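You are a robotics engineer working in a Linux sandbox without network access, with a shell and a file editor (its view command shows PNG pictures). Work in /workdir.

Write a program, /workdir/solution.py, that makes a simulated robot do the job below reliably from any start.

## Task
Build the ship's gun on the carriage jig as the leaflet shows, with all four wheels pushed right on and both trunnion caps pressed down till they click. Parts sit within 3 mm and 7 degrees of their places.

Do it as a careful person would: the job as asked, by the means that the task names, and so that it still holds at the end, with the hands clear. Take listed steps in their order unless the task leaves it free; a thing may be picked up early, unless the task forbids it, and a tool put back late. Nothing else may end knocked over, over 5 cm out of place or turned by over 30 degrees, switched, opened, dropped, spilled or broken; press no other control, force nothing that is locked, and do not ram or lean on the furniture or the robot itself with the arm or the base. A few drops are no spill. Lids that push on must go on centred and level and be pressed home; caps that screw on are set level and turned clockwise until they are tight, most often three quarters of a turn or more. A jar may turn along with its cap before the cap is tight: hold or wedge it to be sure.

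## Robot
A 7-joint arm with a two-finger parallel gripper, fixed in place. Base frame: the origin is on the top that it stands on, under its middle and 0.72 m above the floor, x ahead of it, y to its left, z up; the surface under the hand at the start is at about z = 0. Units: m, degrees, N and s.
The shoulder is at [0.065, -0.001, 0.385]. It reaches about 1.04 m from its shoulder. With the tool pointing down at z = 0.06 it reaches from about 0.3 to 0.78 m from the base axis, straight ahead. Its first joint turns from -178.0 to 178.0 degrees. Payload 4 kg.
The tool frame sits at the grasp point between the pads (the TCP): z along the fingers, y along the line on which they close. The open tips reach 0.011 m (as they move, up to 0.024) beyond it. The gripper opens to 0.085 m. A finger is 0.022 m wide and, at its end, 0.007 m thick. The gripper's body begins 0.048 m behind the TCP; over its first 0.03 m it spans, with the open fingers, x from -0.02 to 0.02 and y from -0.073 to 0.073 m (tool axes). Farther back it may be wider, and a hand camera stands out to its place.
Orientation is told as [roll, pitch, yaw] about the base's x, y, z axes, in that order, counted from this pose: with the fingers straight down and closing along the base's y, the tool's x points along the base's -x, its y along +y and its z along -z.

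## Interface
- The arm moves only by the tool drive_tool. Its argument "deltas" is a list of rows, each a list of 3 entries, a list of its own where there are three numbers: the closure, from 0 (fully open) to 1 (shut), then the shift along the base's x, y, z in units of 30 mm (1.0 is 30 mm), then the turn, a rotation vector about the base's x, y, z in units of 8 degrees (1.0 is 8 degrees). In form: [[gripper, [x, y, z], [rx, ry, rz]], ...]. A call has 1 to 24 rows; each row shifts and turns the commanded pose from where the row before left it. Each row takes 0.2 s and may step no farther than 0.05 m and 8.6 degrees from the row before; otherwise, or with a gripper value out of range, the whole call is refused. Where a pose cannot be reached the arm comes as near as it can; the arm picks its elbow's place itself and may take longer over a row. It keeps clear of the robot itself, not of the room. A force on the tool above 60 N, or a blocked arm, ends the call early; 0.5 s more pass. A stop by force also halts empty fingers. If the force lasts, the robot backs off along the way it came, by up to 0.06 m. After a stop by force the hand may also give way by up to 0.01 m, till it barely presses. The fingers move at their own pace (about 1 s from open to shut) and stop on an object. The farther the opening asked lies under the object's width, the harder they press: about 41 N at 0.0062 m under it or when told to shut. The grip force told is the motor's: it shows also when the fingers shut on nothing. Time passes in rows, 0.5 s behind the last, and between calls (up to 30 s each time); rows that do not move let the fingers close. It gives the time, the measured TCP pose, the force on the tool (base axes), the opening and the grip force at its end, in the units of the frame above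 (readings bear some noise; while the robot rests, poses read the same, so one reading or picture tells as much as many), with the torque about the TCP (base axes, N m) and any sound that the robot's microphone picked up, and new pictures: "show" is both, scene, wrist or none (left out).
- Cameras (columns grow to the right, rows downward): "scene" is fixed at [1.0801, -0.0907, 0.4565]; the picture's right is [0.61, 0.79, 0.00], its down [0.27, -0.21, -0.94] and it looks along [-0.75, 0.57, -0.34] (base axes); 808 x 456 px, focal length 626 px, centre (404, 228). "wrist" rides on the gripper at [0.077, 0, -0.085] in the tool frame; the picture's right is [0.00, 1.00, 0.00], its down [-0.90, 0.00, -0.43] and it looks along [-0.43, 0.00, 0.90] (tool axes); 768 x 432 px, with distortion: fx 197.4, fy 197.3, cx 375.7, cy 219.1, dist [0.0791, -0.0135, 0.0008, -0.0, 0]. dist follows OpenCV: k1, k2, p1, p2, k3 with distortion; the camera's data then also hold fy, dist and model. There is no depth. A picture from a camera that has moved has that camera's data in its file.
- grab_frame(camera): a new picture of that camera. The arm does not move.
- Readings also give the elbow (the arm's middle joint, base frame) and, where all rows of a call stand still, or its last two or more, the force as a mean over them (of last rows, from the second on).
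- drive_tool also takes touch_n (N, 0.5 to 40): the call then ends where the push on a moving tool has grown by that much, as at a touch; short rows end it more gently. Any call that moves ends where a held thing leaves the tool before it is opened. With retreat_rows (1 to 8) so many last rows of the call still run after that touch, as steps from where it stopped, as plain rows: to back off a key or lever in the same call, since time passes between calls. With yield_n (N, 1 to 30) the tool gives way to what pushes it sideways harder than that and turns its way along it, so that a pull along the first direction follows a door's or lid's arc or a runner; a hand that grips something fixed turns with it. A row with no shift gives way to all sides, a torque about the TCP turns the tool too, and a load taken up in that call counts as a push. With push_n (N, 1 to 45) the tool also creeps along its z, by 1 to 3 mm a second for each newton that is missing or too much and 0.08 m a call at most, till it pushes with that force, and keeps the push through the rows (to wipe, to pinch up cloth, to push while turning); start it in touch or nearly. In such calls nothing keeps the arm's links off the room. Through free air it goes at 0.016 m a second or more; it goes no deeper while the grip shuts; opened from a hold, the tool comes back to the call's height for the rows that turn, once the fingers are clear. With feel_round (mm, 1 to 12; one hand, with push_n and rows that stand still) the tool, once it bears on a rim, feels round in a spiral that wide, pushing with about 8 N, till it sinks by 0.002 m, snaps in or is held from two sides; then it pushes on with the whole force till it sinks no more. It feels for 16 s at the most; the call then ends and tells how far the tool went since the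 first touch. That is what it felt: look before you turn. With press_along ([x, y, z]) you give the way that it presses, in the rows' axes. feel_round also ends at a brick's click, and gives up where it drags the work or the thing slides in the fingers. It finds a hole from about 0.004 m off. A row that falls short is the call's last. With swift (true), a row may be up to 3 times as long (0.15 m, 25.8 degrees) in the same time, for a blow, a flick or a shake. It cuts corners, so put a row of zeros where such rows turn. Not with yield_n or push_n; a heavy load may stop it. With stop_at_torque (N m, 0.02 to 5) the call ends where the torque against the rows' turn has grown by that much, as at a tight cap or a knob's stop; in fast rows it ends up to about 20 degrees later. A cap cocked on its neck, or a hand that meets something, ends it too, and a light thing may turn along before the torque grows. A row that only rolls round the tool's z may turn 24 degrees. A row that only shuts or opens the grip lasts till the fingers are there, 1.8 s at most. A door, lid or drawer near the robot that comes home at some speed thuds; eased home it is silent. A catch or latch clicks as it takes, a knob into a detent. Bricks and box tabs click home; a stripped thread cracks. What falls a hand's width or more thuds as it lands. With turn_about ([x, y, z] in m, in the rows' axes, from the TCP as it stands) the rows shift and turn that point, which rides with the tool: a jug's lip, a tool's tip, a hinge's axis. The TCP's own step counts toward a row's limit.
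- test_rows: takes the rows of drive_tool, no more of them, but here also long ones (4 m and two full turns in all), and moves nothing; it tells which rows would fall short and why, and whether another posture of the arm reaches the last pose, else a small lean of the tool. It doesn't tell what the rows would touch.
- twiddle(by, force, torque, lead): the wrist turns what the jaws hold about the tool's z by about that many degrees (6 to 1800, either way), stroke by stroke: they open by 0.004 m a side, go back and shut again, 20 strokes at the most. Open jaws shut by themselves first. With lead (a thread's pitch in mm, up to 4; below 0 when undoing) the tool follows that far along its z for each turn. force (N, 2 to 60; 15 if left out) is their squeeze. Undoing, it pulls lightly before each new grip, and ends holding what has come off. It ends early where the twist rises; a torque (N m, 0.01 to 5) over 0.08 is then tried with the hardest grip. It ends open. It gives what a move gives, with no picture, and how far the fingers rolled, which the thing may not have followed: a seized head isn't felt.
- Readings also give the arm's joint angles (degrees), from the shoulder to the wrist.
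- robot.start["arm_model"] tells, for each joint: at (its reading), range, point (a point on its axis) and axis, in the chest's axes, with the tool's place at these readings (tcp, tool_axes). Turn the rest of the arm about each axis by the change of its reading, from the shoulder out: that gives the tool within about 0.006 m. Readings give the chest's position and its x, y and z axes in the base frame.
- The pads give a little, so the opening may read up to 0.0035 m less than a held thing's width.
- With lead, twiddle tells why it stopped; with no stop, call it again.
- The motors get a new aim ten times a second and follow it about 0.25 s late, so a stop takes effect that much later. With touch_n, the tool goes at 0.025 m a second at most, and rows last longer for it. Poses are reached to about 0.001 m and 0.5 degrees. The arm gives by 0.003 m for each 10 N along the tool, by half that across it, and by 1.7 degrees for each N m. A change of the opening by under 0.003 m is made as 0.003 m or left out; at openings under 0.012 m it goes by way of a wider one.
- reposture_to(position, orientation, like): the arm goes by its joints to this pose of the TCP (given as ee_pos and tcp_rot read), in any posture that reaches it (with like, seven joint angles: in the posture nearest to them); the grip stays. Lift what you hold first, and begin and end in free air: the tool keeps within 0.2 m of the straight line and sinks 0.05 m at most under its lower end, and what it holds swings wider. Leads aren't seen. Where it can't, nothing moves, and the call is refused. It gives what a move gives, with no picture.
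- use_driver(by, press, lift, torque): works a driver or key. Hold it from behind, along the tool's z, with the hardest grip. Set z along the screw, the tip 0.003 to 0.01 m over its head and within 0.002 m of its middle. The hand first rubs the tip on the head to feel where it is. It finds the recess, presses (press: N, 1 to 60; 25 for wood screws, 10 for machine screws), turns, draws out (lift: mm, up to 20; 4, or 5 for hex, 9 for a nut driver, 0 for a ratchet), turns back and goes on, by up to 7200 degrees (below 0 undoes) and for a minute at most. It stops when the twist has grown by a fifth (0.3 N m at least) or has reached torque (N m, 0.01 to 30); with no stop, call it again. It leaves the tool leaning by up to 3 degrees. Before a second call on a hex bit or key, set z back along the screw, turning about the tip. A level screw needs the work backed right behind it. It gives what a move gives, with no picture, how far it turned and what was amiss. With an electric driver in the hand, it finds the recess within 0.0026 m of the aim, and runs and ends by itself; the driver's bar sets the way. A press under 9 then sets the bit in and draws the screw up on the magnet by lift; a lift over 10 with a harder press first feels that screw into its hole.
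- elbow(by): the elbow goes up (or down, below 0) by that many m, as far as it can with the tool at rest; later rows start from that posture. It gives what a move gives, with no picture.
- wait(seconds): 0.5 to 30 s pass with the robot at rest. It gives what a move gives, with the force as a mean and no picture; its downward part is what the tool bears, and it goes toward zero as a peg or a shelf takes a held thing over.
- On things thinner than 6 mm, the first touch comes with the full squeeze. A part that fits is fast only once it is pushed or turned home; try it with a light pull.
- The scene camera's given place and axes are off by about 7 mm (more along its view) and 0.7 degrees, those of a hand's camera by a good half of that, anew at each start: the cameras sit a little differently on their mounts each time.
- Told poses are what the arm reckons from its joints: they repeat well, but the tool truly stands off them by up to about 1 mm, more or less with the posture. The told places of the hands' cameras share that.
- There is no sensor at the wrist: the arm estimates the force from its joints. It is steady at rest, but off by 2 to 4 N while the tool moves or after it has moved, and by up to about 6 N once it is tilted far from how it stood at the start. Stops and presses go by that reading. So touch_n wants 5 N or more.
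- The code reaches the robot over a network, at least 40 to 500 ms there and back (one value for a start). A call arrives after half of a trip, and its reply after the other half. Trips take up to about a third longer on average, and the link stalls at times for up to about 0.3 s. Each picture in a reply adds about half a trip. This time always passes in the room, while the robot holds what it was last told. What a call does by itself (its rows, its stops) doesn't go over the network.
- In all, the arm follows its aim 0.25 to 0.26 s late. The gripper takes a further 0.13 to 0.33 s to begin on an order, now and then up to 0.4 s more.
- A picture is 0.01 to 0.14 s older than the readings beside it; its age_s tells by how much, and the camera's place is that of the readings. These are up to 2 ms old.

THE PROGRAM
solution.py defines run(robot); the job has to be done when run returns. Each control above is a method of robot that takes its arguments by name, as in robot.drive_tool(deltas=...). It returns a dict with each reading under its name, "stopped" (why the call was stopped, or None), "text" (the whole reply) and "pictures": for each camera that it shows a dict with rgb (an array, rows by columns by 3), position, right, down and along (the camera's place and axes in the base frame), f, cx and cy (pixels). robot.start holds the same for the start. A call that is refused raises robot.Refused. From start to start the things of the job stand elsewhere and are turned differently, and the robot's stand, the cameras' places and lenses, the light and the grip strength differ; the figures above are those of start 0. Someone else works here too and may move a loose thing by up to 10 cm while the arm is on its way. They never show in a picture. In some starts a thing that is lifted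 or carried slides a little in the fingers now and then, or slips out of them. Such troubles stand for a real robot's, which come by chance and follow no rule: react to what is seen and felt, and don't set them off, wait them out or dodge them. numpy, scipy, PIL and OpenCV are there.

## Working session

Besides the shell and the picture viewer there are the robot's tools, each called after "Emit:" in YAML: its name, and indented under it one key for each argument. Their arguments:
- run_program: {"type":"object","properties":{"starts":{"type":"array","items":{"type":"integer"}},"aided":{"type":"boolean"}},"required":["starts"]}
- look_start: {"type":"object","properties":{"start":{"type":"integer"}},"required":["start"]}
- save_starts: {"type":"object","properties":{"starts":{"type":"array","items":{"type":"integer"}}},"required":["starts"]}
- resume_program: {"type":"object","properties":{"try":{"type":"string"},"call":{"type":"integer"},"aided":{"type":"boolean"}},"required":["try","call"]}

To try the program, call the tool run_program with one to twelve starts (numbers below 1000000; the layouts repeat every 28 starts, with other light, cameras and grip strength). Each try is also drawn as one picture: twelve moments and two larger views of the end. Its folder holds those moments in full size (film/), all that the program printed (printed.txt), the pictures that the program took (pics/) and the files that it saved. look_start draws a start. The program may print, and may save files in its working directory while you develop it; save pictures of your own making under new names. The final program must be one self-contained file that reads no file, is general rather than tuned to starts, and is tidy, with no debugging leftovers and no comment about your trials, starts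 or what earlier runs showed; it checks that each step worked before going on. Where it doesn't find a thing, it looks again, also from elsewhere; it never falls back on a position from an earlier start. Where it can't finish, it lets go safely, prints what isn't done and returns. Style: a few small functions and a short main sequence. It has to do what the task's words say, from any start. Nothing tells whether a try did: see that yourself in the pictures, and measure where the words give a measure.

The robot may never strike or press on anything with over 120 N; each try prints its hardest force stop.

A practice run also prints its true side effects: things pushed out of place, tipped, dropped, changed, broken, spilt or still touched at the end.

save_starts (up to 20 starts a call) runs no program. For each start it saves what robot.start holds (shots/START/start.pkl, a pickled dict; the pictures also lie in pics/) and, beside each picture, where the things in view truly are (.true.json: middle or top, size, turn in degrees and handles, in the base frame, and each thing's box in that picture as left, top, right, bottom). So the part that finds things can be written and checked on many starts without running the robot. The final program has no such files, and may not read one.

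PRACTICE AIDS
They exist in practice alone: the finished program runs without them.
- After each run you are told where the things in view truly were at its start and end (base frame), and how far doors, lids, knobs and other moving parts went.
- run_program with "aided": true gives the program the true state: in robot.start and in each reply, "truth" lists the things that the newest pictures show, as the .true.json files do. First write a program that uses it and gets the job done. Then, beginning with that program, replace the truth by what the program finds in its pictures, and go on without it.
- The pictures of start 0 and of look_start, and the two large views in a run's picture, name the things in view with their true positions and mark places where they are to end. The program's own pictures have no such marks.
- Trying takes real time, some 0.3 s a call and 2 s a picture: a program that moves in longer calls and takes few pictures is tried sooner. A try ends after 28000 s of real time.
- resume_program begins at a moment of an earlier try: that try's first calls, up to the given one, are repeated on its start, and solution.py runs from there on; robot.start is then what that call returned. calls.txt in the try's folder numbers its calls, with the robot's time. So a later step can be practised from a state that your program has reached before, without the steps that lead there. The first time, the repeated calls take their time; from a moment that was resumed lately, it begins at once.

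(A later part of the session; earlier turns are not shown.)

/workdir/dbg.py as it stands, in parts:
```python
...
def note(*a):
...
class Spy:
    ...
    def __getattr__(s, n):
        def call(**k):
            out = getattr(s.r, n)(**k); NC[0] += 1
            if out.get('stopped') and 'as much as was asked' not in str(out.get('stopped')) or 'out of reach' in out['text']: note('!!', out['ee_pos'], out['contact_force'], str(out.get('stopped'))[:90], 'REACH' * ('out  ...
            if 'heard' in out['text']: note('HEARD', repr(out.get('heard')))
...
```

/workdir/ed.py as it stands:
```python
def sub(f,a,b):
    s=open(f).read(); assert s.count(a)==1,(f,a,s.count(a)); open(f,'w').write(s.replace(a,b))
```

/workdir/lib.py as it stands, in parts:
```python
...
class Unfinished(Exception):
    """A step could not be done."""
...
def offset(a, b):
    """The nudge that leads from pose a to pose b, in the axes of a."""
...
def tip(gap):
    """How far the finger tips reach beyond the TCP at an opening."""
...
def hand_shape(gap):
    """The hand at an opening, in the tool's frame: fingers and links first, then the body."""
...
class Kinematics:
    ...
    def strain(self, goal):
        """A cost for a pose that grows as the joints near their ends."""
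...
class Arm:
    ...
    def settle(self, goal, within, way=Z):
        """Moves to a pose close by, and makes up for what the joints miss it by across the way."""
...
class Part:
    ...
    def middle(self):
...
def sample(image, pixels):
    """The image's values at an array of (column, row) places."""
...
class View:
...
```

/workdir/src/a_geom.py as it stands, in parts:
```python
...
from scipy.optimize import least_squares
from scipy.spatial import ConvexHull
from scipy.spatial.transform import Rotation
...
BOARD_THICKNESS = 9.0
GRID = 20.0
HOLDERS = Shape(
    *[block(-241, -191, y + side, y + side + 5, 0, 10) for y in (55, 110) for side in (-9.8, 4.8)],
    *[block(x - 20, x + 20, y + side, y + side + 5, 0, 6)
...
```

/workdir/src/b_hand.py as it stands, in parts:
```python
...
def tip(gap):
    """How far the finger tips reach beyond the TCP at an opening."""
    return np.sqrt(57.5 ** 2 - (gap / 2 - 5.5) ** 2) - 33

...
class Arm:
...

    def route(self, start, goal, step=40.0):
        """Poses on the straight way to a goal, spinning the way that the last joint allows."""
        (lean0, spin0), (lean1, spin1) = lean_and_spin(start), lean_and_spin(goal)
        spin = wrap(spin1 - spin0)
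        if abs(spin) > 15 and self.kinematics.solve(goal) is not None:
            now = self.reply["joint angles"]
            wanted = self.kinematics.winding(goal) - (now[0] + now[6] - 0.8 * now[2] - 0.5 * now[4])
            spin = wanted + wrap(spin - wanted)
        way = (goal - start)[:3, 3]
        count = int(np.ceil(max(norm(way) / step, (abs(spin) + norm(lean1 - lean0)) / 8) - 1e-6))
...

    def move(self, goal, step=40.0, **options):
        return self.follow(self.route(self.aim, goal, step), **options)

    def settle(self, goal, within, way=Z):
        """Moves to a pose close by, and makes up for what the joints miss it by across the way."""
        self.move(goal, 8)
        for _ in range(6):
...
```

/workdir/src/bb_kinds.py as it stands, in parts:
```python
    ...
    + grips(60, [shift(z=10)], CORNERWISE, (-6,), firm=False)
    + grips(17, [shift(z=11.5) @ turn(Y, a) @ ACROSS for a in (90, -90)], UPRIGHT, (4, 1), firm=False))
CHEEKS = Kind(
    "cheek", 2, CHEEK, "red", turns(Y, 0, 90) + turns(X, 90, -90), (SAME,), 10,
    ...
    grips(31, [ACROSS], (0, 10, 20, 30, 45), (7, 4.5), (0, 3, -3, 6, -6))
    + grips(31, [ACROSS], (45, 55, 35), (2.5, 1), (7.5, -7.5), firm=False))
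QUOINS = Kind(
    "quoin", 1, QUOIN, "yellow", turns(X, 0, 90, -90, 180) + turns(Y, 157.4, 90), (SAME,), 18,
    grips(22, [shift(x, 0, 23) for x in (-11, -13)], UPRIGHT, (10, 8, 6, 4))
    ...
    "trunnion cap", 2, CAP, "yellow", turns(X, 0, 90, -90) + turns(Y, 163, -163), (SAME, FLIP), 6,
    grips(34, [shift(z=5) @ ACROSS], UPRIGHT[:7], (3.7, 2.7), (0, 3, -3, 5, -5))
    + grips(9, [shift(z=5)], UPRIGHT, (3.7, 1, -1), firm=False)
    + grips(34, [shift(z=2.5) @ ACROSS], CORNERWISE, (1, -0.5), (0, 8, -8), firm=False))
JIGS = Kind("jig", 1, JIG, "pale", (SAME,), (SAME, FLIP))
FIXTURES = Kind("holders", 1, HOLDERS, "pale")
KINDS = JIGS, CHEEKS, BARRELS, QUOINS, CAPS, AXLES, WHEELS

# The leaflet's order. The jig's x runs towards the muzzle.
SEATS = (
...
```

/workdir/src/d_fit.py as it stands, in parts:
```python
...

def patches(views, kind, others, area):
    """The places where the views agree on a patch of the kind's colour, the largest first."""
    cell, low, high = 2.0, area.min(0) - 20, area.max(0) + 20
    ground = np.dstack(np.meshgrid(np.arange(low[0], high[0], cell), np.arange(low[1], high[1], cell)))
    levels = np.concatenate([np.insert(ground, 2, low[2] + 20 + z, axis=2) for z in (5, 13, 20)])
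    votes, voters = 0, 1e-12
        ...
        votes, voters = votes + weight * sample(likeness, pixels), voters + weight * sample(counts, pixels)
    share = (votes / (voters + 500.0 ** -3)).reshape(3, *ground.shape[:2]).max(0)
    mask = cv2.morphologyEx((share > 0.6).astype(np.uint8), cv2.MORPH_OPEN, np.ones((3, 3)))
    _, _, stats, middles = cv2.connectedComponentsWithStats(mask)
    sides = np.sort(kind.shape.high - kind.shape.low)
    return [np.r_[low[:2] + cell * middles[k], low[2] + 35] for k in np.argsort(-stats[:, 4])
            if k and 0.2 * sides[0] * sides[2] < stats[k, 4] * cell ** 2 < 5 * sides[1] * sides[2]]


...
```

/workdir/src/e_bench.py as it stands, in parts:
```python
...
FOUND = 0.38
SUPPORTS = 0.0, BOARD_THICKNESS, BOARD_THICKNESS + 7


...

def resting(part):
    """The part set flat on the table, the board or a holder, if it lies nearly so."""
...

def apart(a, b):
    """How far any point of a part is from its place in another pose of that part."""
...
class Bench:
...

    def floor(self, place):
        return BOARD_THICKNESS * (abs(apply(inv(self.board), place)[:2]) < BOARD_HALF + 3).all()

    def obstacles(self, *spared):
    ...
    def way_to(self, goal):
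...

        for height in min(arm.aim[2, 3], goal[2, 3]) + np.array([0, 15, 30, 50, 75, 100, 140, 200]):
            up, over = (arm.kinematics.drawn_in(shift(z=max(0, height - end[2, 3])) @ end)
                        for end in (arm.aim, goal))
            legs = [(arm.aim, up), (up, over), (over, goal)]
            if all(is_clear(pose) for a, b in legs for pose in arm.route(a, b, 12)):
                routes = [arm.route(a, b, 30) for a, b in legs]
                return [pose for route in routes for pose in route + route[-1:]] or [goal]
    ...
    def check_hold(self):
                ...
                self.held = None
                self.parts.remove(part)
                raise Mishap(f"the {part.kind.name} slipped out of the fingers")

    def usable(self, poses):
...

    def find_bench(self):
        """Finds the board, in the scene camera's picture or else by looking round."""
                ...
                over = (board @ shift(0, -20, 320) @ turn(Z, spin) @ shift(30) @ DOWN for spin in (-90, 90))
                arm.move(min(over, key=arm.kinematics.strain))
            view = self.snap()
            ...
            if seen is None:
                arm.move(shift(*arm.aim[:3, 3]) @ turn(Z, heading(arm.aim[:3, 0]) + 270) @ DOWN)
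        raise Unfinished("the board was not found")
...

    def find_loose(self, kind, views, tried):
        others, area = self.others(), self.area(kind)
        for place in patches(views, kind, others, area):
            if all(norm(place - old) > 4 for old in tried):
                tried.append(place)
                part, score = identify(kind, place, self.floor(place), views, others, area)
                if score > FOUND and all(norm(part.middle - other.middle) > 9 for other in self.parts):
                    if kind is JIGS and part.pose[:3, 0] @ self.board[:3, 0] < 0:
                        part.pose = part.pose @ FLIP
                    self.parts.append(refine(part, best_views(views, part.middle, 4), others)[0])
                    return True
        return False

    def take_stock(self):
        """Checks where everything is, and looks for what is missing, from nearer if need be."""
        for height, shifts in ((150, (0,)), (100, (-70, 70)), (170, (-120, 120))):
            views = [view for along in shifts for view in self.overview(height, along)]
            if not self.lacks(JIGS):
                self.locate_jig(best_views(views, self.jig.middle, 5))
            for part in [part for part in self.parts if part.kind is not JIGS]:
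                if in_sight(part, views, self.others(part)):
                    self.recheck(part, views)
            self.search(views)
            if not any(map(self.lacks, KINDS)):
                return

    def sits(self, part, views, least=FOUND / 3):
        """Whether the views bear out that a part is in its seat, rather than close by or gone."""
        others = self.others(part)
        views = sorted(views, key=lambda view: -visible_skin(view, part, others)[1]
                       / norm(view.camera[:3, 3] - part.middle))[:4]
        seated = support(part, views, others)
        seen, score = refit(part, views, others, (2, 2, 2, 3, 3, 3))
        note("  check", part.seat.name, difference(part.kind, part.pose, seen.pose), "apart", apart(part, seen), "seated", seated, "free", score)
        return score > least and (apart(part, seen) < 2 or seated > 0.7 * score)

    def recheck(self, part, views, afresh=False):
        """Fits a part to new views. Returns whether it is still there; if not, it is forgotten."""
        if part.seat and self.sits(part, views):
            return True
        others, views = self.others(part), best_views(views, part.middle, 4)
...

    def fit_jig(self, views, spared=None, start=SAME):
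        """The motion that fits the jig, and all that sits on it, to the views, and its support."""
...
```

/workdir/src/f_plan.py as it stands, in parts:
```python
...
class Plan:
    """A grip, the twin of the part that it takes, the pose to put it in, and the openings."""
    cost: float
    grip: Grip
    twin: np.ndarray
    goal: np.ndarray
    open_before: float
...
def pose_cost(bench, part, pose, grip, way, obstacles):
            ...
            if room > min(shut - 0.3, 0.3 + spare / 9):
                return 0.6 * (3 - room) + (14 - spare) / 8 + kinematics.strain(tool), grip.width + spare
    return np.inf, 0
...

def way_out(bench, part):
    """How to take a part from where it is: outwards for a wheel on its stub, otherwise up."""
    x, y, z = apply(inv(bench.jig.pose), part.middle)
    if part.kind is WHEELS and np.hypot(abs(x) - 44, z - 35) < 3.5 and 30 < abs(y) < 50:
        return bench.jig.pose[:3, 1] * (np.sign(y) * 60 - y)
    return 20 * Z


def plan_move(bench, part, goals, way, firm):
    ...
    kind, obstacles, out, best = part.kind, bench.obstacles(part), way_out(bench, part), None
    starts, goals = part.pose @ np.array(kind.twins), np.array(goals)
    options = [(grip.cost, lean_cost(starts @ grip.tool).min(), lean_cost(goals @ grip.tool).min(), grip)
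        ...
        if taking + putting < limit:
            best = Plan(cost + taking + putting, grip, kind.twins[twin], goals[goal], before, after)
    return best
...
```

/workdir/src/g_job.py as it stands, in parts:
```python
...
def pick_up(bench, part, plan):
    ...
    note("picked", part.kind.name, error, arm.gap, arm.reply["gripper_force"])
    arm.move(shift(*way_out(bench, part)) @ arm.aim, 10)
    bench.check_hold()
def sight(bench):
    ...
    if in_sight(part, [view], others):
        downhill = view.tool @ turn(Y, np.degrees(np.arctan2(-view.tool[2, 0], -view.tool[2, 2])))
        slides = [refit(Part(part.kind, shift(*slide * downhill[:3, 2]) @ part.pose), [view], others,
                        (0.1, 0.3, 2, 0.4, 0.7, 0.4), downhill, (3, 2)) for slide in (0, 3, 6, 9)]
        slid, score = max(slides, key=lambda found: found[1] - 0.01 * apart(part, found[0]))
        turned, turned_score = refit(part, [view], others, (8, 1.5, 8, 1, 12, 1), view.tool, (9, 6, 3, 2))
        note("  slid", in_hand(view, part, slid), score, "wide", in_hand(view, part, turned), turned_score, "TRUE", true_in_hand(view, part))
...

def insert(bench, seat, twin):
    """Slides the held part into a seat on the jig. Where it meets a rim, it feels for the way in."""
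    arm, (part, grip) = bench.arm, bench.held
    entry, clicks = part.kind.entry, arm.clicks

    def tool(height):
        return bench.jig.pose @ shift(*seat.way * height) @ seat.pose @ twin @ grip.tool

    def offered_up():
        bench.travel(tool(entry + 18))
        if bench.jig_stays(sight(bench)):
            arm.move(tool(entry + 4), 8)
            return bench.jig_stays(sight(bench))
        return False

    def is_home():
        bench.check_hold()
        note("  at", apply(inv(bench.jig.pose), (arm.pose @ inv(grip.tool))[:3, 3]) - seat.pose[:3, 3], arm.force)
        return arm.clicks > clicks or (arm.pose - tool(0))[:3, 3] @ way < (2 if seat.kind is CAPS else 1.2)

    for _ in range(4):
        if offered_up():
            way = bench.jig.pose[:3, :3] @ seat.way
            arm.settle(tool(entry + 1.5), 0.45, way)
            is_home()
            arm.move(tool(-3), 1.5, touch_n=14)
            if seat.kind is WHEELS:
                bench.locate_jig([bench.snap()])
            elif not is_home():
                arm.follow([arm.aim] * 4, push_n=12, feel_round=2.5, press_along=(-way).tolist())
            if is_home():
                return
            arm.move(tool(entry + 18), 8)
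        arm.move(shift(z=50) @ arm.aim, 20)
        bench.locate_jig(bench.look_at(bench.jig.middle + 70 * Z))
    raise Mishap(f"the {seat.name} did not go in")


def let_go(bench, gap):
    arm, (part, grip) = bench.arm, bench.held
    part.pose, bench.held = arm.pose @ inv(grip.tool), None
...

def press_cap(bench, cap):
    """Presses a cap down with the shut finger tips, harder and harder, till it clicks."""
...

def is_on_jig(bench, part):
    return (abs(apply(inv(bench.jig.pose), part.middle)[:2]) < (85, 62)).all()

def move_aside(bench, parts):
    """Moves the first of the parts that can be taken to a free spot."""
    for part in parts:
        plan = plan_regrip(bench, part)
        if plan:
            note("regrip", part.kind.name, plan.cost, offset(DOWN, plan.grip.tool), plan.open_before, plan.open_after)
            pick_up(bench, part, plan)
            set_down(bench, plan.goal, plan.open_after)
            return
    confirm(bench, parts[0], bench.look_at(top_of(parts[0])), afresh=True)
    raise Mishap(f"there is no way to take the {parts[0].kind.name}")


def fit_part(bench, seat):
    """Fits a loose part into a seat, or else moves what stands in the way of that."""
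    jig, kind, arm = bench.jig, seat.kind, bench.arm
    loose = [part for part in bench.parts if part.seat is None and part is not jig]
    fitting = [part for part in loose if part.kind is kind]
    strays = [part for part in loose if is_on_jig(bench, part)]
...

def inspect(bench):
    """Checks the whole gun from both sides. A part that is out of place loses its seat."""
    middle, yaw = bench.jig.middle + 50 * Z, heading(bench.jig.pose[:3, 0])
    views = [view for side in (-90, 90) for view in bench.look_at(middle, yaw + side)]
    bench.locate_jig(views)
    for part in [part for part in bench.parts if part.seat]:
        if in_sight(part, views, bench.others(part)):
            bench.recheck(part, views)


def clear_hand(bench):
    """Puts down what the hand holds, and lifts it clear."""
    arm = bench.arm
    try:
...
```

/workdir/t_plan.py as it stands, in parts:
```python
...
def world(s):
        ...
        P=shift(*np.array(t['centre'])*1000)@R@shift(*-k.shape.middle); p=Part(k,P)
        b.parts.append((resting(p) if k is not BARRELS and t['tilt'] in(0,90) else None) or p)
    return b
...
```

```bash
cd /workdir; export OMP_NUM_THREADS=1 OPENBLAS_NUM_THREADS=1; mkdir -p old; cp -r src old/src_021; python3 - <<'E'
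from ed import sub
# ---- hand
sub('src/b_hand.py','(gap / 2 - 5.5) ** 2) - 33','(gap / 2 - 5.5) ** 2) - 33.6')
sub('src/b_hand.py','''    def route(self, start, goal, step=40.0):
        """Poses on the straight way to a goal, spinning the way that the last joint allows."""
        (lean0, spin0), (lean1, spin1) = lean_and_spin(start), lean_and_spin(goal)
        spin = wrap(spin1 - spin0)
        if abs(spin) > 15 and self.kinematics.solve(goal) is not None:
            now = self.reply["joint angles"]
            wanted = self.kinematics.winding(goal) - (now[0] + now[6] - 0.8 * now[2] - 0.5 * now[4])
            spin = wanted + wrap(spin - wanted)
''','''    def spin_to(self, goal):
        """About how far the tool has to spin to a goal, the way round that the last joint allows."""
        now = self.reply["joint angles"]
        if self.kinematics.solve(goal) is None:
            return 0
        return self.kinematics.winding(goal) - (now[0] + now[6] - 0.8 * now[2] - 0.5 * now[4])

    def route(self, start, goal, step=40.0, rough_spin=0):
        """Poses on the straight way to a goal."""
        (lean0, spin0), (lean1, spin1) = lean_and_spin(start), lean_and_spin(goal)
        spin = rough_spin + wrap(spin1 - spin0 - rough_spin)
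''')
sub('src/b_hand.py','''    def move(self, goal, step=40.0, **options):
        return self.follow(self.route(self.aim, goal, step), **options)
''','''    def move(self, goal, step=40.0, **options):
        return self.follow(self.route(self.aim, goal, step), **options)

    def swing(self, goal):
        return self.follow(self.route(self.aim, goal, rough_spin=self.spin_to(goal)))
''')
sub('src/a_geom.py','from scipy.spatial import ConvexHull','from scipy.spatial import ConvexHull, cKDTree')
# ---- kinds
sub('src/bb_kinds.py','''    grips(34, [shift(z=5) @ ACROSS], UPRIGHT[:7], (3.7, 2.7), (0, 3, -3, 5, -5))
    + grips(9, [shift(z=5)], UPRIGHT, (3.7, 1, -1), firm=False)
    + grips(34, [shift(z=2.5) @ ACROSS], CORNERWISE, (1, -0.5), (0, 8, -8), firm=False))''',
'''    grips(34, [shift(z=5) @ ACROSS], (0,), (3.9,), (0, 3, -3, 5, -5))
    + grips(9, [shift(z=5)], UPRIGHT, (3.9, 1, -1), firm=False)
    + grips(34, [shift(z=2.5) @ ACROSS], CORNERWISE, (1, -0.5), (0, 8, -8), firm=False))''')
sub('src/bb_kinds.py','''    + grips(17, [shift(z=11.5) @ turn(Y, a) @ ACROSS for a in (90, -90)], UPRIGHT, (4, 1), firm=False))''',
'''    + grips(17, [shift(z=11.5) @ turn(Y, a) @ ACROSS for a in (90, -90)], UPRIGHT, (4, 1), firm=False)
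    + grips(14, [shift(z=8) @ turn(X, 180) @ ACROSS], UPRIGHT, (2,), firm=False))''')
sub('src/bb_kinds.py','''    + grips(31, [ACROSS], (45, 55, 35), (2.5, 1), (7.5, -7.5), firm=False))''',
'''    + grips(31, [ACROSS], (45, 55, 35), (2.5, 1), (7.5, -7.5), firm=False)
    + grips(31, [ACROSS], (90, 75, 60), (3, 0), firm=False)
    + grips(10, [SAME], (0,), (0, -7), firm=False))''')
sub('src/bb_kinds.py','''KINDS = JIGS, CHEEKS, BARRELS, QUOINS, CAPS, AXLES, WHEELS
''','''KINDS = JIGS, CHEEKS, BARRELS, QUOINS, CAPS, AXLES, WHEELS
COVERED_BY = {AXLES: CHEEKS, CHEEKS: BARRELS, QUOINS: BARRELS, BARRELS: CAPS}
''')
# ---- finding
sub('src/d_fit.py','''def patches(views, kind, others, area):
    """The places where the views agree on a patch of the kind's colour, the largest first."""''',
'''def patches(views, kind, others, area, heights=(5, 13, 20)):
    """The places where the views agree on a patch of the kind's colour, the largest first."""''')
sub('src/d_fit.py','''    levels = np.concatenate([np.insert(ground, 2, low[2] + 20 + z, axis=2) for z in (5, 13, 20)])''',
'''    levels = np.concatenate([np.insert(ground, 2, low[2] + 20 + z, axis=2) for z in heights])''')
sub('src/d_fit.py','''    share = (votes / (voters + 500.0 ** -3)).reshape(3, *ground.shape[:2]).max(0)
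    mask = cv2.morphologyEx((share > 0.6).astype(np.uint8), cv2.MORPH_OPEN, np.ones((3, 3)))
    _, _, stats, middles = cv2.connectedComponentsWithStats(mask)
    sides = np.sort(kind.shape.high - kind.shape.low)
    return [np.r_[low[:2] + cell * middles[k], low[2] + 35] for k in np.argsort(-stats[:, 4])
            if k and 0.2 * sides[0] * sides[2] < stats[k, 4] * cell ** 2 < 5 * sides[1] * sides[2]]
''','''    agreed = (votes / (voters + 500.0 ** -3)).reshape(-1, *ground.shape[:2]) > 0.6
    mask = cv2.morphologyEx(agreed.any(0).astype(np.uint8), cv2.MORPH_OPEN, np.ones((3, 3)))
    _, labels, stats, _ = cv2.connectedComponentsWithStats(mask)
    sides = np.sort(kind.shape.high - kind.shape.low)
    return [levels[(agreed & (labels == k)).reshape(levels.shape[:2])].mean(0) for k in np.argsort(-stats[:, 4])
            if k and 0.2 * sides[0] * sides[2] < stats[k, 4] * cell ** 2 < 5 * sides[1] * sides[2]]
''')
s=open('src/d_fit.py').read()
s+='''

def tumbled(kind, place, floor, views, others, area):
    """Poses near a place, turned any way, at which the part's skin has its colour in all views."""
    random, shape, count = np.random.default_rng(0), kind.shape, 400
    points, maps = shape.skin[:100] - shape.middle, []
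    for view in views:
        likeness, counts = unexplained(view, kind.colour, others, area)
        maps.append((2 * likeness - counts).astype(np.float32))

    def worth(spins, places, maps):
        clouds = points @ spins.transpose(0, 2, 1) + places[:, None]
        return (sum(sample(image, view.project(clouds)).mean(1) for view, image in zip(views, maps))
                - 0.1 * (floor - clouds[..., 2].min(1)).clip(0))

    spins, places = Rotation.from_quat(random.normal(size=(count, 4))).as_matrix(), np.tile(place, (count, 1))
    for blur, degrees, step in ((6, 14, 4), (3, 7, 2), (1.5, 3, 1)):
        blurred = [cv2.GaussianBlur(image, (0, 0), blur) for image in maps]
        scores = worth(spins, places, blurred)
        for _ in range(40):
            new_spins = Rotation.from_rotvec(random.normal(0, degrees, (count, 3)), degrees=True).as_matrix() @ spins
            new_places = places + random.normal(0, step, (count, 3))
            new_scores = worth(new_spins, new_places, blurred)
            better = new_scores > scores
            spins[better], places[better], scores[better] = new_spins[better], new_places[better], new_scores[better]
    poses = []
    for index in np.argsort(-scores):
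        pose = shift(*places[index])
        pose[:3, :3] = spins[index]
        pose = pose @ shift(*-shape.middle)
        if len(poses) < 14 and all(norm(difference(kind, old, pose)[3:]) > 25 for old in poses):
            poses.append(pose)
    return poses


def identify_tumbled(kind, place, floor, views, others, area):
    """The same as identify, for a part that leans on something or lies on top of it."""
    views = best_views(views, place, 4)
    fits = [refit(Part(kind, pose), views, others, (6, 6, 6, 12, 12, 12), reaches=(6, 4, 3, 2))
            for pose in (tumbled(kind, place, floor, views, others, area) if views else ())]
    return max(fits, key=merit, default=(None, 0))
'''
open('src/d_fit.py','w').write(s)
# ---- bench
s=open('src/e_bench.py').read()
a=s.index('def resting(part):'); b=s.index('def apart(a, b):')
s=s[:a]+'''def resting(part, levels):
    """The part set flat in the nearest way, on the nearest of the levels."""
    up = part.pose[2, :3]
    rest = max((rest[2, :3] for rest in part.kind.rests), key=lambda rest: rest @ up)
    axis = np.cross(part.pose[:3, :3] @ rest, Z)
    tilt = turn(unit(axis), np.degrees(np.arctan2(norm(axis), rest @ up)))
    pose = shift(*part.middle) @ tilt @ shift(*-part.middle) @ part.pose
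    drop = min(np.subtract(levels, apply(pose, part.kind.shape.hull)[:, 2].min()), key=abs)
    return Part(part.kind, shift(z=drop) @ pose)


'''+s[b:]
s=s.replace("SUPPORTS = 0.0, BOARD_THICKNESS, BOARD_THICKNESS + 7\n","")
open('src/e_bench.py','w').write(s)
sub('src/e_bench.py','''    def floor(self, place):
        return BOARD_THICKNESS * (abs(apply(inv(self.board), place)[:2]) < BOARD_HALF + 3).all()
''','''    def floor(self, places):
        return BOARD_THICKNESS * (abs(apply(inv(self.board), places)[..., :2]) < BOARD_HALF).all(-1)

    def is_on_jig(self, part):
        return not self.lacks(JIGS) and (abs(apply(inv(self.jig.pose), part.middle)[:2]) < (85, 62)).all()

    def is_built_in(self, part):
        covers = self.of_kind(COVERED_BY.get(part.kind))
        return part.seat in self.clicked or bool(part.seat and any(cover.seat for cover in covers))
''')
sub('src/e_bench.py','''        for height in min(arm.aim[2, 3], goal[2, 3]) + np.array([0, 15, 30, 50, 75, 100, 140, 200]):''',
'''        spin = arm.spin_to(goal)
        for height in min(arm.aim[2, 3], goal[2, 3]) + np.array([0, 15, 30, 50, 75, 100, 140, 200]):''')
sub('src/e_bench.py','''            legs = [(arm.aim, up), (up, over), (over, goal)]
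            if all(is_clear(pose) for a, b in legs for pose in arm.route(a, b, 12)):
                routes = [arm.route(a, b, 30) for a, b in legs]''','''            legs = [(arm.aim, up, 0), (up, over, spin), (over, goal, 0)]
            if all(is_clear(pose) for a, b, spun in legs for pose in arm.route(a, b, 12, spun)):
                routes = [arm.route(a, b, 30, spun) for a, b, spun in legs]''')
sub('src/e_bench.py','''                self.parts.remove(part)
                raise Mishap(f"the {part.kind.name} slipped''','''                self.parts.remove(part)
                self.arm.open_to(min(self.arm.gap + 12, grip.width + 6))
                raise Mishap(f"the {part.kind.name} slipped''')
sub('src/e_bench.py','arm.move(min(over, key=arm.kinematics.strain))','arm.swing(min(over, key=arm.kinematics.strain))')
sub('src/e_bench.py','arm.move(shift(*arm.aim[:3, 3]) @ turn(Z, heading(arm.aim[:3, 0]) + 270) @ DOWN)','arm.swing(shift(*arm.aim[:3, 3]) @ turn(Z, heading(arm.aim[:3, 0]) + 270) @ DOWN)')
s=open('src/e_bench.py').read()
a=s.index('    def find_loose('); b=s.index('    def fit_jig(')
s=s[:a]+'''    def find_loose(self, kind, views, tried):
        others, area = self.others(), self.area(kind)
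        for place in patches(views, kind, others, area):
            if all(norm(place - old) > 4 for old in tried):
                tried.append(place)
                if self.adopt(identify(kind, place, self.floor(place), views, others, area), views):
                    return True
        return False

    def hunt(self, kind, views):
        """Looks closely at patches of a missing part's colour, in case it has come to lie askew."""
        others, area = self.others(), self.area(kind)
        for place in patches(views, kind, others, area, range(5, 110, 9))[:3]:
            close = self.look_round(place + 15 * Z)
            found = [finder(kind, place, self.floor(place), close + views, others, area)
                     for finder in (identify, identify_tumbled)]
            note("  hunt", kind.name, place, [round(float(score), 2) for _, score in found])
            if self.adopt(max(found, key=lambda pair: pair[1]), close + views):
                return

    def adopt(self, found, views):
        """Adds a part that has been found, if the views bear it out."""
        part, score = found
        if score < FOUND or any(norm(part.middle - other.middle) < 9 for other in self.parts):
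            return False
        if part.kind is JIGS and part.pose[:3, 0] @ self.board[:3, 0] < 0:
            part.pose = part.pose @ FLIP
        self.parts.append(self.refine(part, best_views(views, part.middle, 4), self.others())[0])
        return True

    def take_stock(self):
        """Checks where everything is, and looks for what is missing, from nearer if need be."""
        for height, shifts in ((150, (0,)), (100, (-70, 70)), (170, (-120, 120))):
            views = [view for along in shifts for view in self.overview(height, along)]
            if not self.lacks(JIGS):
                self.locate_jig(best_views(views, self.jig.middle, 5))
            for part in [part for kind in KINDS[:0:-1] for part in self.of_kind(kind)]:
                if not self.is_built_in(part) and in_sight(part, views, self.others(part)):
                    self.recheck(part, views)
            self.search(views)
            if any(map(self.lacks, KINDS)) and not self.lacks(JIGS):
                views += self.look_round(self.jig.middle + 60 * Z)
                self.search(views)
                for kind in filter(self.lacks, KINDS):
                    self.hunt(kind, views)
            if not any(map(self.lacks, KINDS)):
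                return

    def refine(self, part, views, others):
        """A copy of a loose part, fitted to the views, and its support.

        It lies flat unless it rolls, or there is something for it to lean on.
        """
        free, score = refit(part, views, others)
        hull = apply(free.pose, part.kind.shape.hull)
        around = cKDTree(np.vstack([apply(other.pose, other.kind.shape.hull) for other in others]))
        floors = set(self.floor(hull))
        propped = len(floors) > 1 or around.query(hull)[0].min() < 4
        raised = BOARD_THICKNESS + (JIG_BASE if self.is_on_jig(free) else CAP_POSTS)
        flat = resting(free, [*floors, raised] if propped else [*floors])
        if part.kind is not BARRELS and (apart(flat, free) < 6 or not propped):
            flat, flat_score = refit(flat, views, others, (4, 4, 0.01, 0.01, 0.01, 5), reaches=(4, 3, 2))
            if flat_score > (0.75 if propped else 0.45) * score:
                return flat, max(score, flat_score)
        return free, score

    def sits(self, part, views, least=FOUND / 3):
        """Whether the views bear out that a part is in its seat, rather than close by or gone."""
        others = self.others(part)
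        views = sorted(views, key=lambda view: -visible_skin(view, part, others)[1]
                       / norm(view.camera[:3, 3] - part.middle))[:4]
        seated = support(part, views, others)
        seen, score = refit(part, views, others, (2, 2, 2, 3, 3, 3))
        note("  check", part.seat.name, difference(part.kind, part.pose, seen.pose), "apart", apart(part, seen), "seated", seated, "free", score)
        slack = 4 if part.kind is CAPS or self.is_built_in(part) else 2.5
        return score > least and (apart(part, seen) < slack or seated > 0.7 * score)

    def recheck(self, part, views, afresh=False):
        """Fits a part to new views. Returns whether it is still there; if not, it is forgotten."""
        if part.seat and self.sits(part, views):
            return True
        others, views = self.others(part), best_views(views, part.middle, 4)
        seen, score = self.refine(part, views, others)
        if afresh:
            rival, _ = identify(part.kind, part.middle, self.floor(part.middle), views, others, self.area(part.kind))
            if rival:
                rival = self.refine(rival, views, others)
                if merit(rival) > 1.08 * merit((seen, score)):
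                    note("  rival", apart(rival[0], seen), score, rival[1])
                    seen, score = rival
        part.pose, part.seat = seen.pose, None
        if score < FOUND:
            note("  lost", part.kind.name, score)
            self.parts.remove(part)
        return score >= FOUND

'''+s[b:]
s=s.replace('''    def find_bench(self):''','''    def look_round(self, place):
        """Views of a place from close by, with the hand turned across the jig both ways."""
        yaw = heading(self.jig.pose[:3, 0])
        return [view for side in (-90, 90) for view in self.look_at(place, yaw + side)]

    def find_bench(self):''')
open('src/e_bench.py','w').write(s)
sub('src/a_geom.py','GRID = 20.0\n','GRID = 20.0\nJIG_BASE, CAP_POSTS = 9.8, 7.0\n')
E
grep -n "JIG = Shape" -A3 src/a_geom.py
```

```text
218:JIG = Shape(
219-    prism([(-62, 9), (62, 9), (62, 35), *notch(44, 14.4, 35, -7)[::-1],
220-           *notch(-44, 14.4, 35, -7)[::-1], (-62, 35)], 20),
221-    block(-74.5, 74.5, -49.5, 49.5, 0, 9.8), spacing=2.5)
```

```bash
cd /workdir; grep -c "def hunt\|def adopt\|def refine\|def look_round\|def is_built_in" src/e_bench.py; grep -c "def tumbled" src/d_fit.py
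export OMP_NUM_THREADS=1 OPENBLAS_NUM_THREADS=1; python3 - <<'E'
from ed import sub
sub('src/f_plan.py','''                return 0.6 * (3 - room) + (14 - spare) / 8 + kinematics.strain(tool), grip.width + spare''',
'''                strain = max(map(kinematics.strain, (tool, along_fingers[-1], along_way[-1])))
                return 0.6 * (3 - room) + (14 - spare) / 8 + strain, grip.width + spare''')
sub('src/f_plan.py','''def way_out(bench, part):
    """How to take a part from where it is: outwards for a wheel on its stub, otherwise up."""
    x, y, z = apply(inv(bench.jig.pose), part.middle)
    if part.kind is WHEELS and np.hypot(abs(x) - 44, z - 35) < 3.5 and 30 < abs(y) < 50:
        return bench.jig.pose[:3, 1] * (np.sign(y) * 60 - y)
    return 20 * Z
''','''def is_blocked(bench, part, way):
    """Whether a part, shifted along a way, would run into another."""
    shape = part.kind.shape
    core = apply(part.pose, shape.skin - 2.2 * shape.skin_normals)[:1500]
    others = cKDTree(np.vstack([apply(other.pose, other.kind.shape.hull) for other in bench.others(part)[1:]]))
    hits = [(others.query(core + way * t, distance_upper_bound=1)[0] < 1).sum() for t in np.linspace(0, 1, 9)]
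    return max(hits) > 2 * hits[0] + 3


def way_out(bench, part):
    """How to take a part from where it is: off its stub, upwards, or out from under another."""
    x, y, z = apply(inv(bench.jig.pose), part.middle)
    if part.kind is WHEELS and np.hypot(abs(x) - 44, z - 35) < 3.5 and 30 < abs(y) < 50:
        return bench.jig.pose[:3, 1] * (np.sign(y) * 60 - y)
    ways = [20 * Z] + [20 * turn(Z, yaw)[:3, 0] + rise * Z for rise in (20, 4) for yaw in range(0, 360, 30)]
    return next((way for way in ways if not is_blocked(bench, part, way)), None)
''')
sub('src/f_plan.py','''    """A grip, the twin of the part that it takes, the pose to put it in, and the openings."""
    cost: float
    grip: Grip
    twin: np.ndarray
''','''    """A grip, the twin of the part that it takes, the way out, the pose to put it in, and the openings."""
    cost: float
    grip: Grip
    twin: np.ndarray
    out: np.ndarray
''')
sub('src/f_plan.py','''    starts, goals = part.pose''','''    if out is None:
        return None
    starts, goals = part.pose''')
sub('src/f_plan.py','kind.twins[twin], goals[goal]','kind.twins[twin], out, goals[goal]')
s=open('src/f_plan.py').read()
s+='''

def plan_drag(bench, part):
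    """A pose of the shut fingers on top of a part, and a level shift that draws it into the open."""
    hull, obstacles = apply(part.pose, part.kind.shape.hull), bench.obstacles(part)
    around, hand, kinematics = cKDTree(obstacles.points), hand_shape(0), bench.arm.kinematics

    def openness(way):
        beyond = (abs(apply(inv(bench.board), part.middle + way)[:2]) - BOARD_HALF + 30).clip(0)
        return sum(np.sort(around.query(hull + way * t)[0])[:80].mean().clip(0, 25) for t in (0.3, 1)) - beyond.sum()

    ways = sorted((40 * turn(Z, yaw)[:3, 0] for yaw in range(0, 360, 20)), key=openness, reverse=True)
    for way in (way for way in ways[:6] if not is_blocked(bench, part, way)):
        for ahead, lean, spin in itertools.product((0, 4, 8, 11), (0, 15, 30), (0, 180, 90, -90)):
            place = part.middle[:2] + unit(way)[:2] * ahead
            top = hull[norm(hull[:, :2] - place) < 12, 2].max(initial=0)
            tool = (shift(*place, top) @ turn(Z, heading(way)) @ turn(Y, lean) @ turn(Z, spin)
                    @ DOWN @ shift(z=-tip(0)))
            poses = [shift(z=25) @ tool] + [shift(*way * t - Z) @ tool for t in np.linspace(0, 1, 6)]
            if (all(bench.clearance(pose, hand, obstacles) > 1.5 for pose in poses)
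                    and max(kinematics.strain(poses[1]), kinematics.strain(poses[-1])) < 3):
                return tool, way
    return None
'''
open('src/f_plan.py','w').write(s)

sub('src/g_job.py','shift(*way_out(bench, part)) @ arm.aim, 10)','shift(*plan.out) @ arm.aim, 10)')
sub('src/g_job.py','''        downhill = view.tool @ turn(Y, np.degrees(np.arctan2(-view.tool[2, 0], -view.tool[2, 2])))''',
'''        pads = view.tool @ shift(z=tip(grip.width) - 4)
        downhill = pads @ turn(Y, np.degrees(np.arctan2(-pads[2, 0], -pads[2, 2])))''')
sub('src/g_job.py','(0.1, 0.3, 2, 0.4, 0.7, 0.4), downhill','(0.2, 0.3, 2, 0.4, 1, 0.4), downhill')
sub('src/g_job.py','(8, 1.5, 8, 1, 12, 1), view.tool, (9, 6, 3, 2))','(2, 1, 2, 1, 12, 1), pads, (9, 6, 3, 2))')
s=open('src/g_job.py').read()
a=s.index('def insert('); b=s.index('def let_go(')
s=s[:a]+'''def insert(bench, seat, twin):
    """Slides the held part into a seat on the jig. Where it catches, it is wiggled in."""
    arm, (part, grip) = bench.arm, bench.held
    entry, clicks = part.kind.entry, arm.clicks

    def tool(height, aside=(0, 0, 0)):
        return bench.jig.pose @ shift(*seat.way * height + aside) @ seat.pose @ twin @ grip.tool

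    def way():
        return bench.jig.pose[:3, :3] @ seat.way

    def height():
        bench.check_hold()
        note("  at", apply(inv(bench.jig.pose), (arm.pose @ inv(grip.tool))[:3, 3]) - seat.pose[:3, 3], arm.force)
        return (arm.pose - tool(0))[:3, 3] @ way()

    def is_home():
        return height() < (2.3 if seat.kind is CAPS else 1.2) or arm.clicks > clicks

    def offered_up():
        bench.travel(tool(entry + 18))
        if bench.jig_stays(sight(bench)):
            arm.move(tool(entry + 4), 8)
            return bench.jig_stays(sight(bench))
        return False

    def wiggle(radius):
        before = height()
        level = max(before - 5, -4)
        arm.follow([tool(level, radius * turn(Z, yaw)[:3, 0]) for yaw in range(0, 720, 60)] + [tool(level)])
        if not is_home() and height() < before - 0.7:
            wiggle(radius)

    for radius in (1.1, 1.5, 2, 2.5):
        if offered_up():
            arm.settle(tool(entry + 1.5), 0.45, way())
            arm.move(tool(-3), 1.5, touch_n=14)
            if seat.kind is WHEELS:
                bench.locate_jig([bench.snap()])
            elif not is_home():
                wiggle(radius)
            if is_home():
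                return
            arm.move(shift(*way() * (entry + 18 - height())) @ arm.aim, 8)
        arm.move(shift(z=50) @ arm.aim, 20)
        bench.locate_jig(bench.look_at(bench.jig.middle + 70 * Z))
    raise Mishap(f"the {seat.name} did not go in")


'''+s[b:]
a=s.index('def is_on_jig('); b=s.index('def fit_part(')
s=s[:a]+'''def move_aside(bench, parts):
    """Moves the first of the parts that can be taken to a free spot, or else drags it into the open."""
    for part in parts:
        plan = plan_regrip(bench, part)
        if plan:
            note("regrip", part.kind.name, plan.cost, offset(DOWN, plan.grip.tool), plan.open_before, plan.open_after)
            pick_up(bench, part, plan)
            set_down(bench, plan.goal, plan.open_after)
            return
        confirm(bench, part, bench.look_at(top_of(part)), afresh=True)
        plan = plan_drag(bench, part)
        if plan:
            drag(bench, part, *plan)
            return
    raise Mishap(f"there is no way to take the {parts[0].kind.name}")


'''+s[b:]
s=s.replace('is_on_jig(bench, part)','bench.is_on_jig(part)')
s=s.replace('''def press_cap(bench, cap):''','''def drag(bench, part, tool, way):
    """Draws a part along under the shut finger tips, and looks at how it has come to lie."""
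    arm = bench.arm
    note("drag", part.kind.name, part.middle, way, lean_and_spin(tool))
    arm.open_to(0)
    bench.travel(shift(z=20) @ tool)
    arm.move(shift(z=-8) @ tool, 1.5, touch_n=6)
    arm.move(shift(z=-1.5) @ arm.aim)
    note("  on top", (arm.pose - tool)[:3, 3], arm.force)
    arm.move(shift(*way) @ arm.aim, 4)
    note("  dragged", (arm.pose - tool)[:3, 3], arm.force)
    arm.move(shift(z=25) @ arm.aim, 8)
    part.pose = shift(*way) @ part.pose
    if not bench.recheck(part, bench.look_at(top_of(part)), afresh=True):
        raise Mishap(f"the {part.kind.name} did not follow the fingers")


def press_cap(bench, cap):''')
a=s.index('def inspect('); b=s.index('def clear_hand(')
s=s[:a]+'''def inspect(bench):
    """Checks the whole gun from both sides. A part that is out of place loses its seat."""
    views = bench.look_round(bench.jig.middle + 50 * Z)
    bench.locate_jig(views)
    for part in [part for part in bench.parts if part.seat and in_sight(part, views, bench.others(part))]:
        if not bench.is_built_in(part):
            bench.recheck(part, views)
        elif not bench.sits(part, views):
            name, part.seat = part.seat.name, None
            raise Unfinished(f"the {name} has shifted, and is locked in by other parts")


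'''+s[b:]
open('src/g_job.py','w').write(s)
# ---- debug harness
sub('dbg.py','''note('!!', out['ee_pos'], out['contact_force'], str(out.get('stopped'))[:90], 'REACH' * ('out of reach' in out['text']))''',
'''note('!!', out['ee_pos'], out['contact_force'], str(out.get('stopped'))[:70], *([out['joint angles'], out['text'].split('out of reach')[1][30:130]] if 'out of reach' in out['text'] else []))
            if 'joint angles' in out: note(None, 'joints', out['joint angles'], out['ee_pos'], out['contact_force'], out['finger_gap'])''')
sub('t_plan.py',"(resting(p) if k is not BARRELS and t['tilt'] in(0,90) else None) or p","resting(p,(0,9,16)) if k is not BARRELS and t['tilt'] in(0,90) else p")
E
./build.sh dbg.py; (python3 t_plan.py 0 1 2 3 4 5 6 7 8 9 10 11 12 13 > /tmp/p1.txt 2>&1 &) ; python3 t_plan.py 14 15 16 17 18 19 20 21 22 23 24 25 26 27 > /tmp/p2.txt 2>&1; sleep 20; cat /tmp/p1.txt /tmp/p2.txt | cut -c1-200
```

```text
5
1
0: Rtr:4.1/15/15 Rtr:7.5/23/23 6s [390. 400.] 90
1: Rtr:4.2/15/15 Rtr:4.9/15/15 6s [290. 450.] 90
2: Rax:1.8/0/0 Rax:13.0/45/45 Rtr:4.2/15/15 Rtr:4.9/15/15 9s [290. 450.] 90
3: wh:4.0/20/25 Rtr:4.8/15/15 Rtr:7.6/23/23 7s [340. 450.] 90
4: ax:6.8/23/23 Rax:8.3/35/35 Rwh:15.9/45/45 7s [400. 440.] -180
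5: Rtr:2.8/8/8 Rtr:4.3/15/15 6s [340. 400.] 90
6: Rtr:3.2/8/8 Rtr:4.1/15/15 6s [240. 450.] 90
7: Rtr:4.2/15/15 Rtr:4.9/15/15 7s [290. 450.] 90
8: Rax:13.2/45/45 Rax:15.4/35/55 Rtr:3.2/8/8 Rtr:4.1/15/15 10s [240. 450.] 90
9: qu:6.1/23/23 4s [400. 440.] 180
10: ba:4.1/8/8 Rtr:3.2/8/8 Rtr:4.1/15/15 8s [240. 450.] 90
11: Rax:0.5/0/0 Rax:15.4/35/55 Rtr:2.8/8/8 Rtr:4.3/15/15 10s [340. 400.] 90
12: ax:9.2/30/30 Rax:10.3/36/45 ba:7.2/0/20 5s [400. 440.] 180
14: ax:5.7/15/23 Rtr:2.9/8/8 6s [290. 400.] 90
15: 3s [523. -42.] 135
16: Rtr:2.9/8/8 5s [290. 400.] 90
17: ba:12.7/31/36 4s [400. 440.] 180
18: Rtr:2.8/8/8 6s [ 450. -240.] 0
19: Rqu:15.6/35/55 Rtr:2.8/8/8 Rtr:4.3/15/15 7s [340. 400.] 90
20: Rax:15.7/35/55 Rtr:2.9/8/8 6s [290. 400.] 90
21: Rtr:3.2/8/8 Rtr:4.1/15/15 6s [240. 450.] 90
22: Rtr:2.8/8/8 Rtr:4.3/15/15 6s [340. 400.] 90
23: Rax:12.9/45/45 Rtr:3.2/8/8 Rtr:4.1/15/15 7s [240. 450.] 90
24: Rtr:2.8/8/8 Rtr:4.3/15/15 6s [340. 400.] 90
25: 5s [488.  78.] 45
26: Rtr:2.8/8/8 Rtr:4.3/15/15 5s [340. 400.] 90
27: Rax:10.0/36/35 Rqu:6.4/30/30 7s [400. 340.] 180
```

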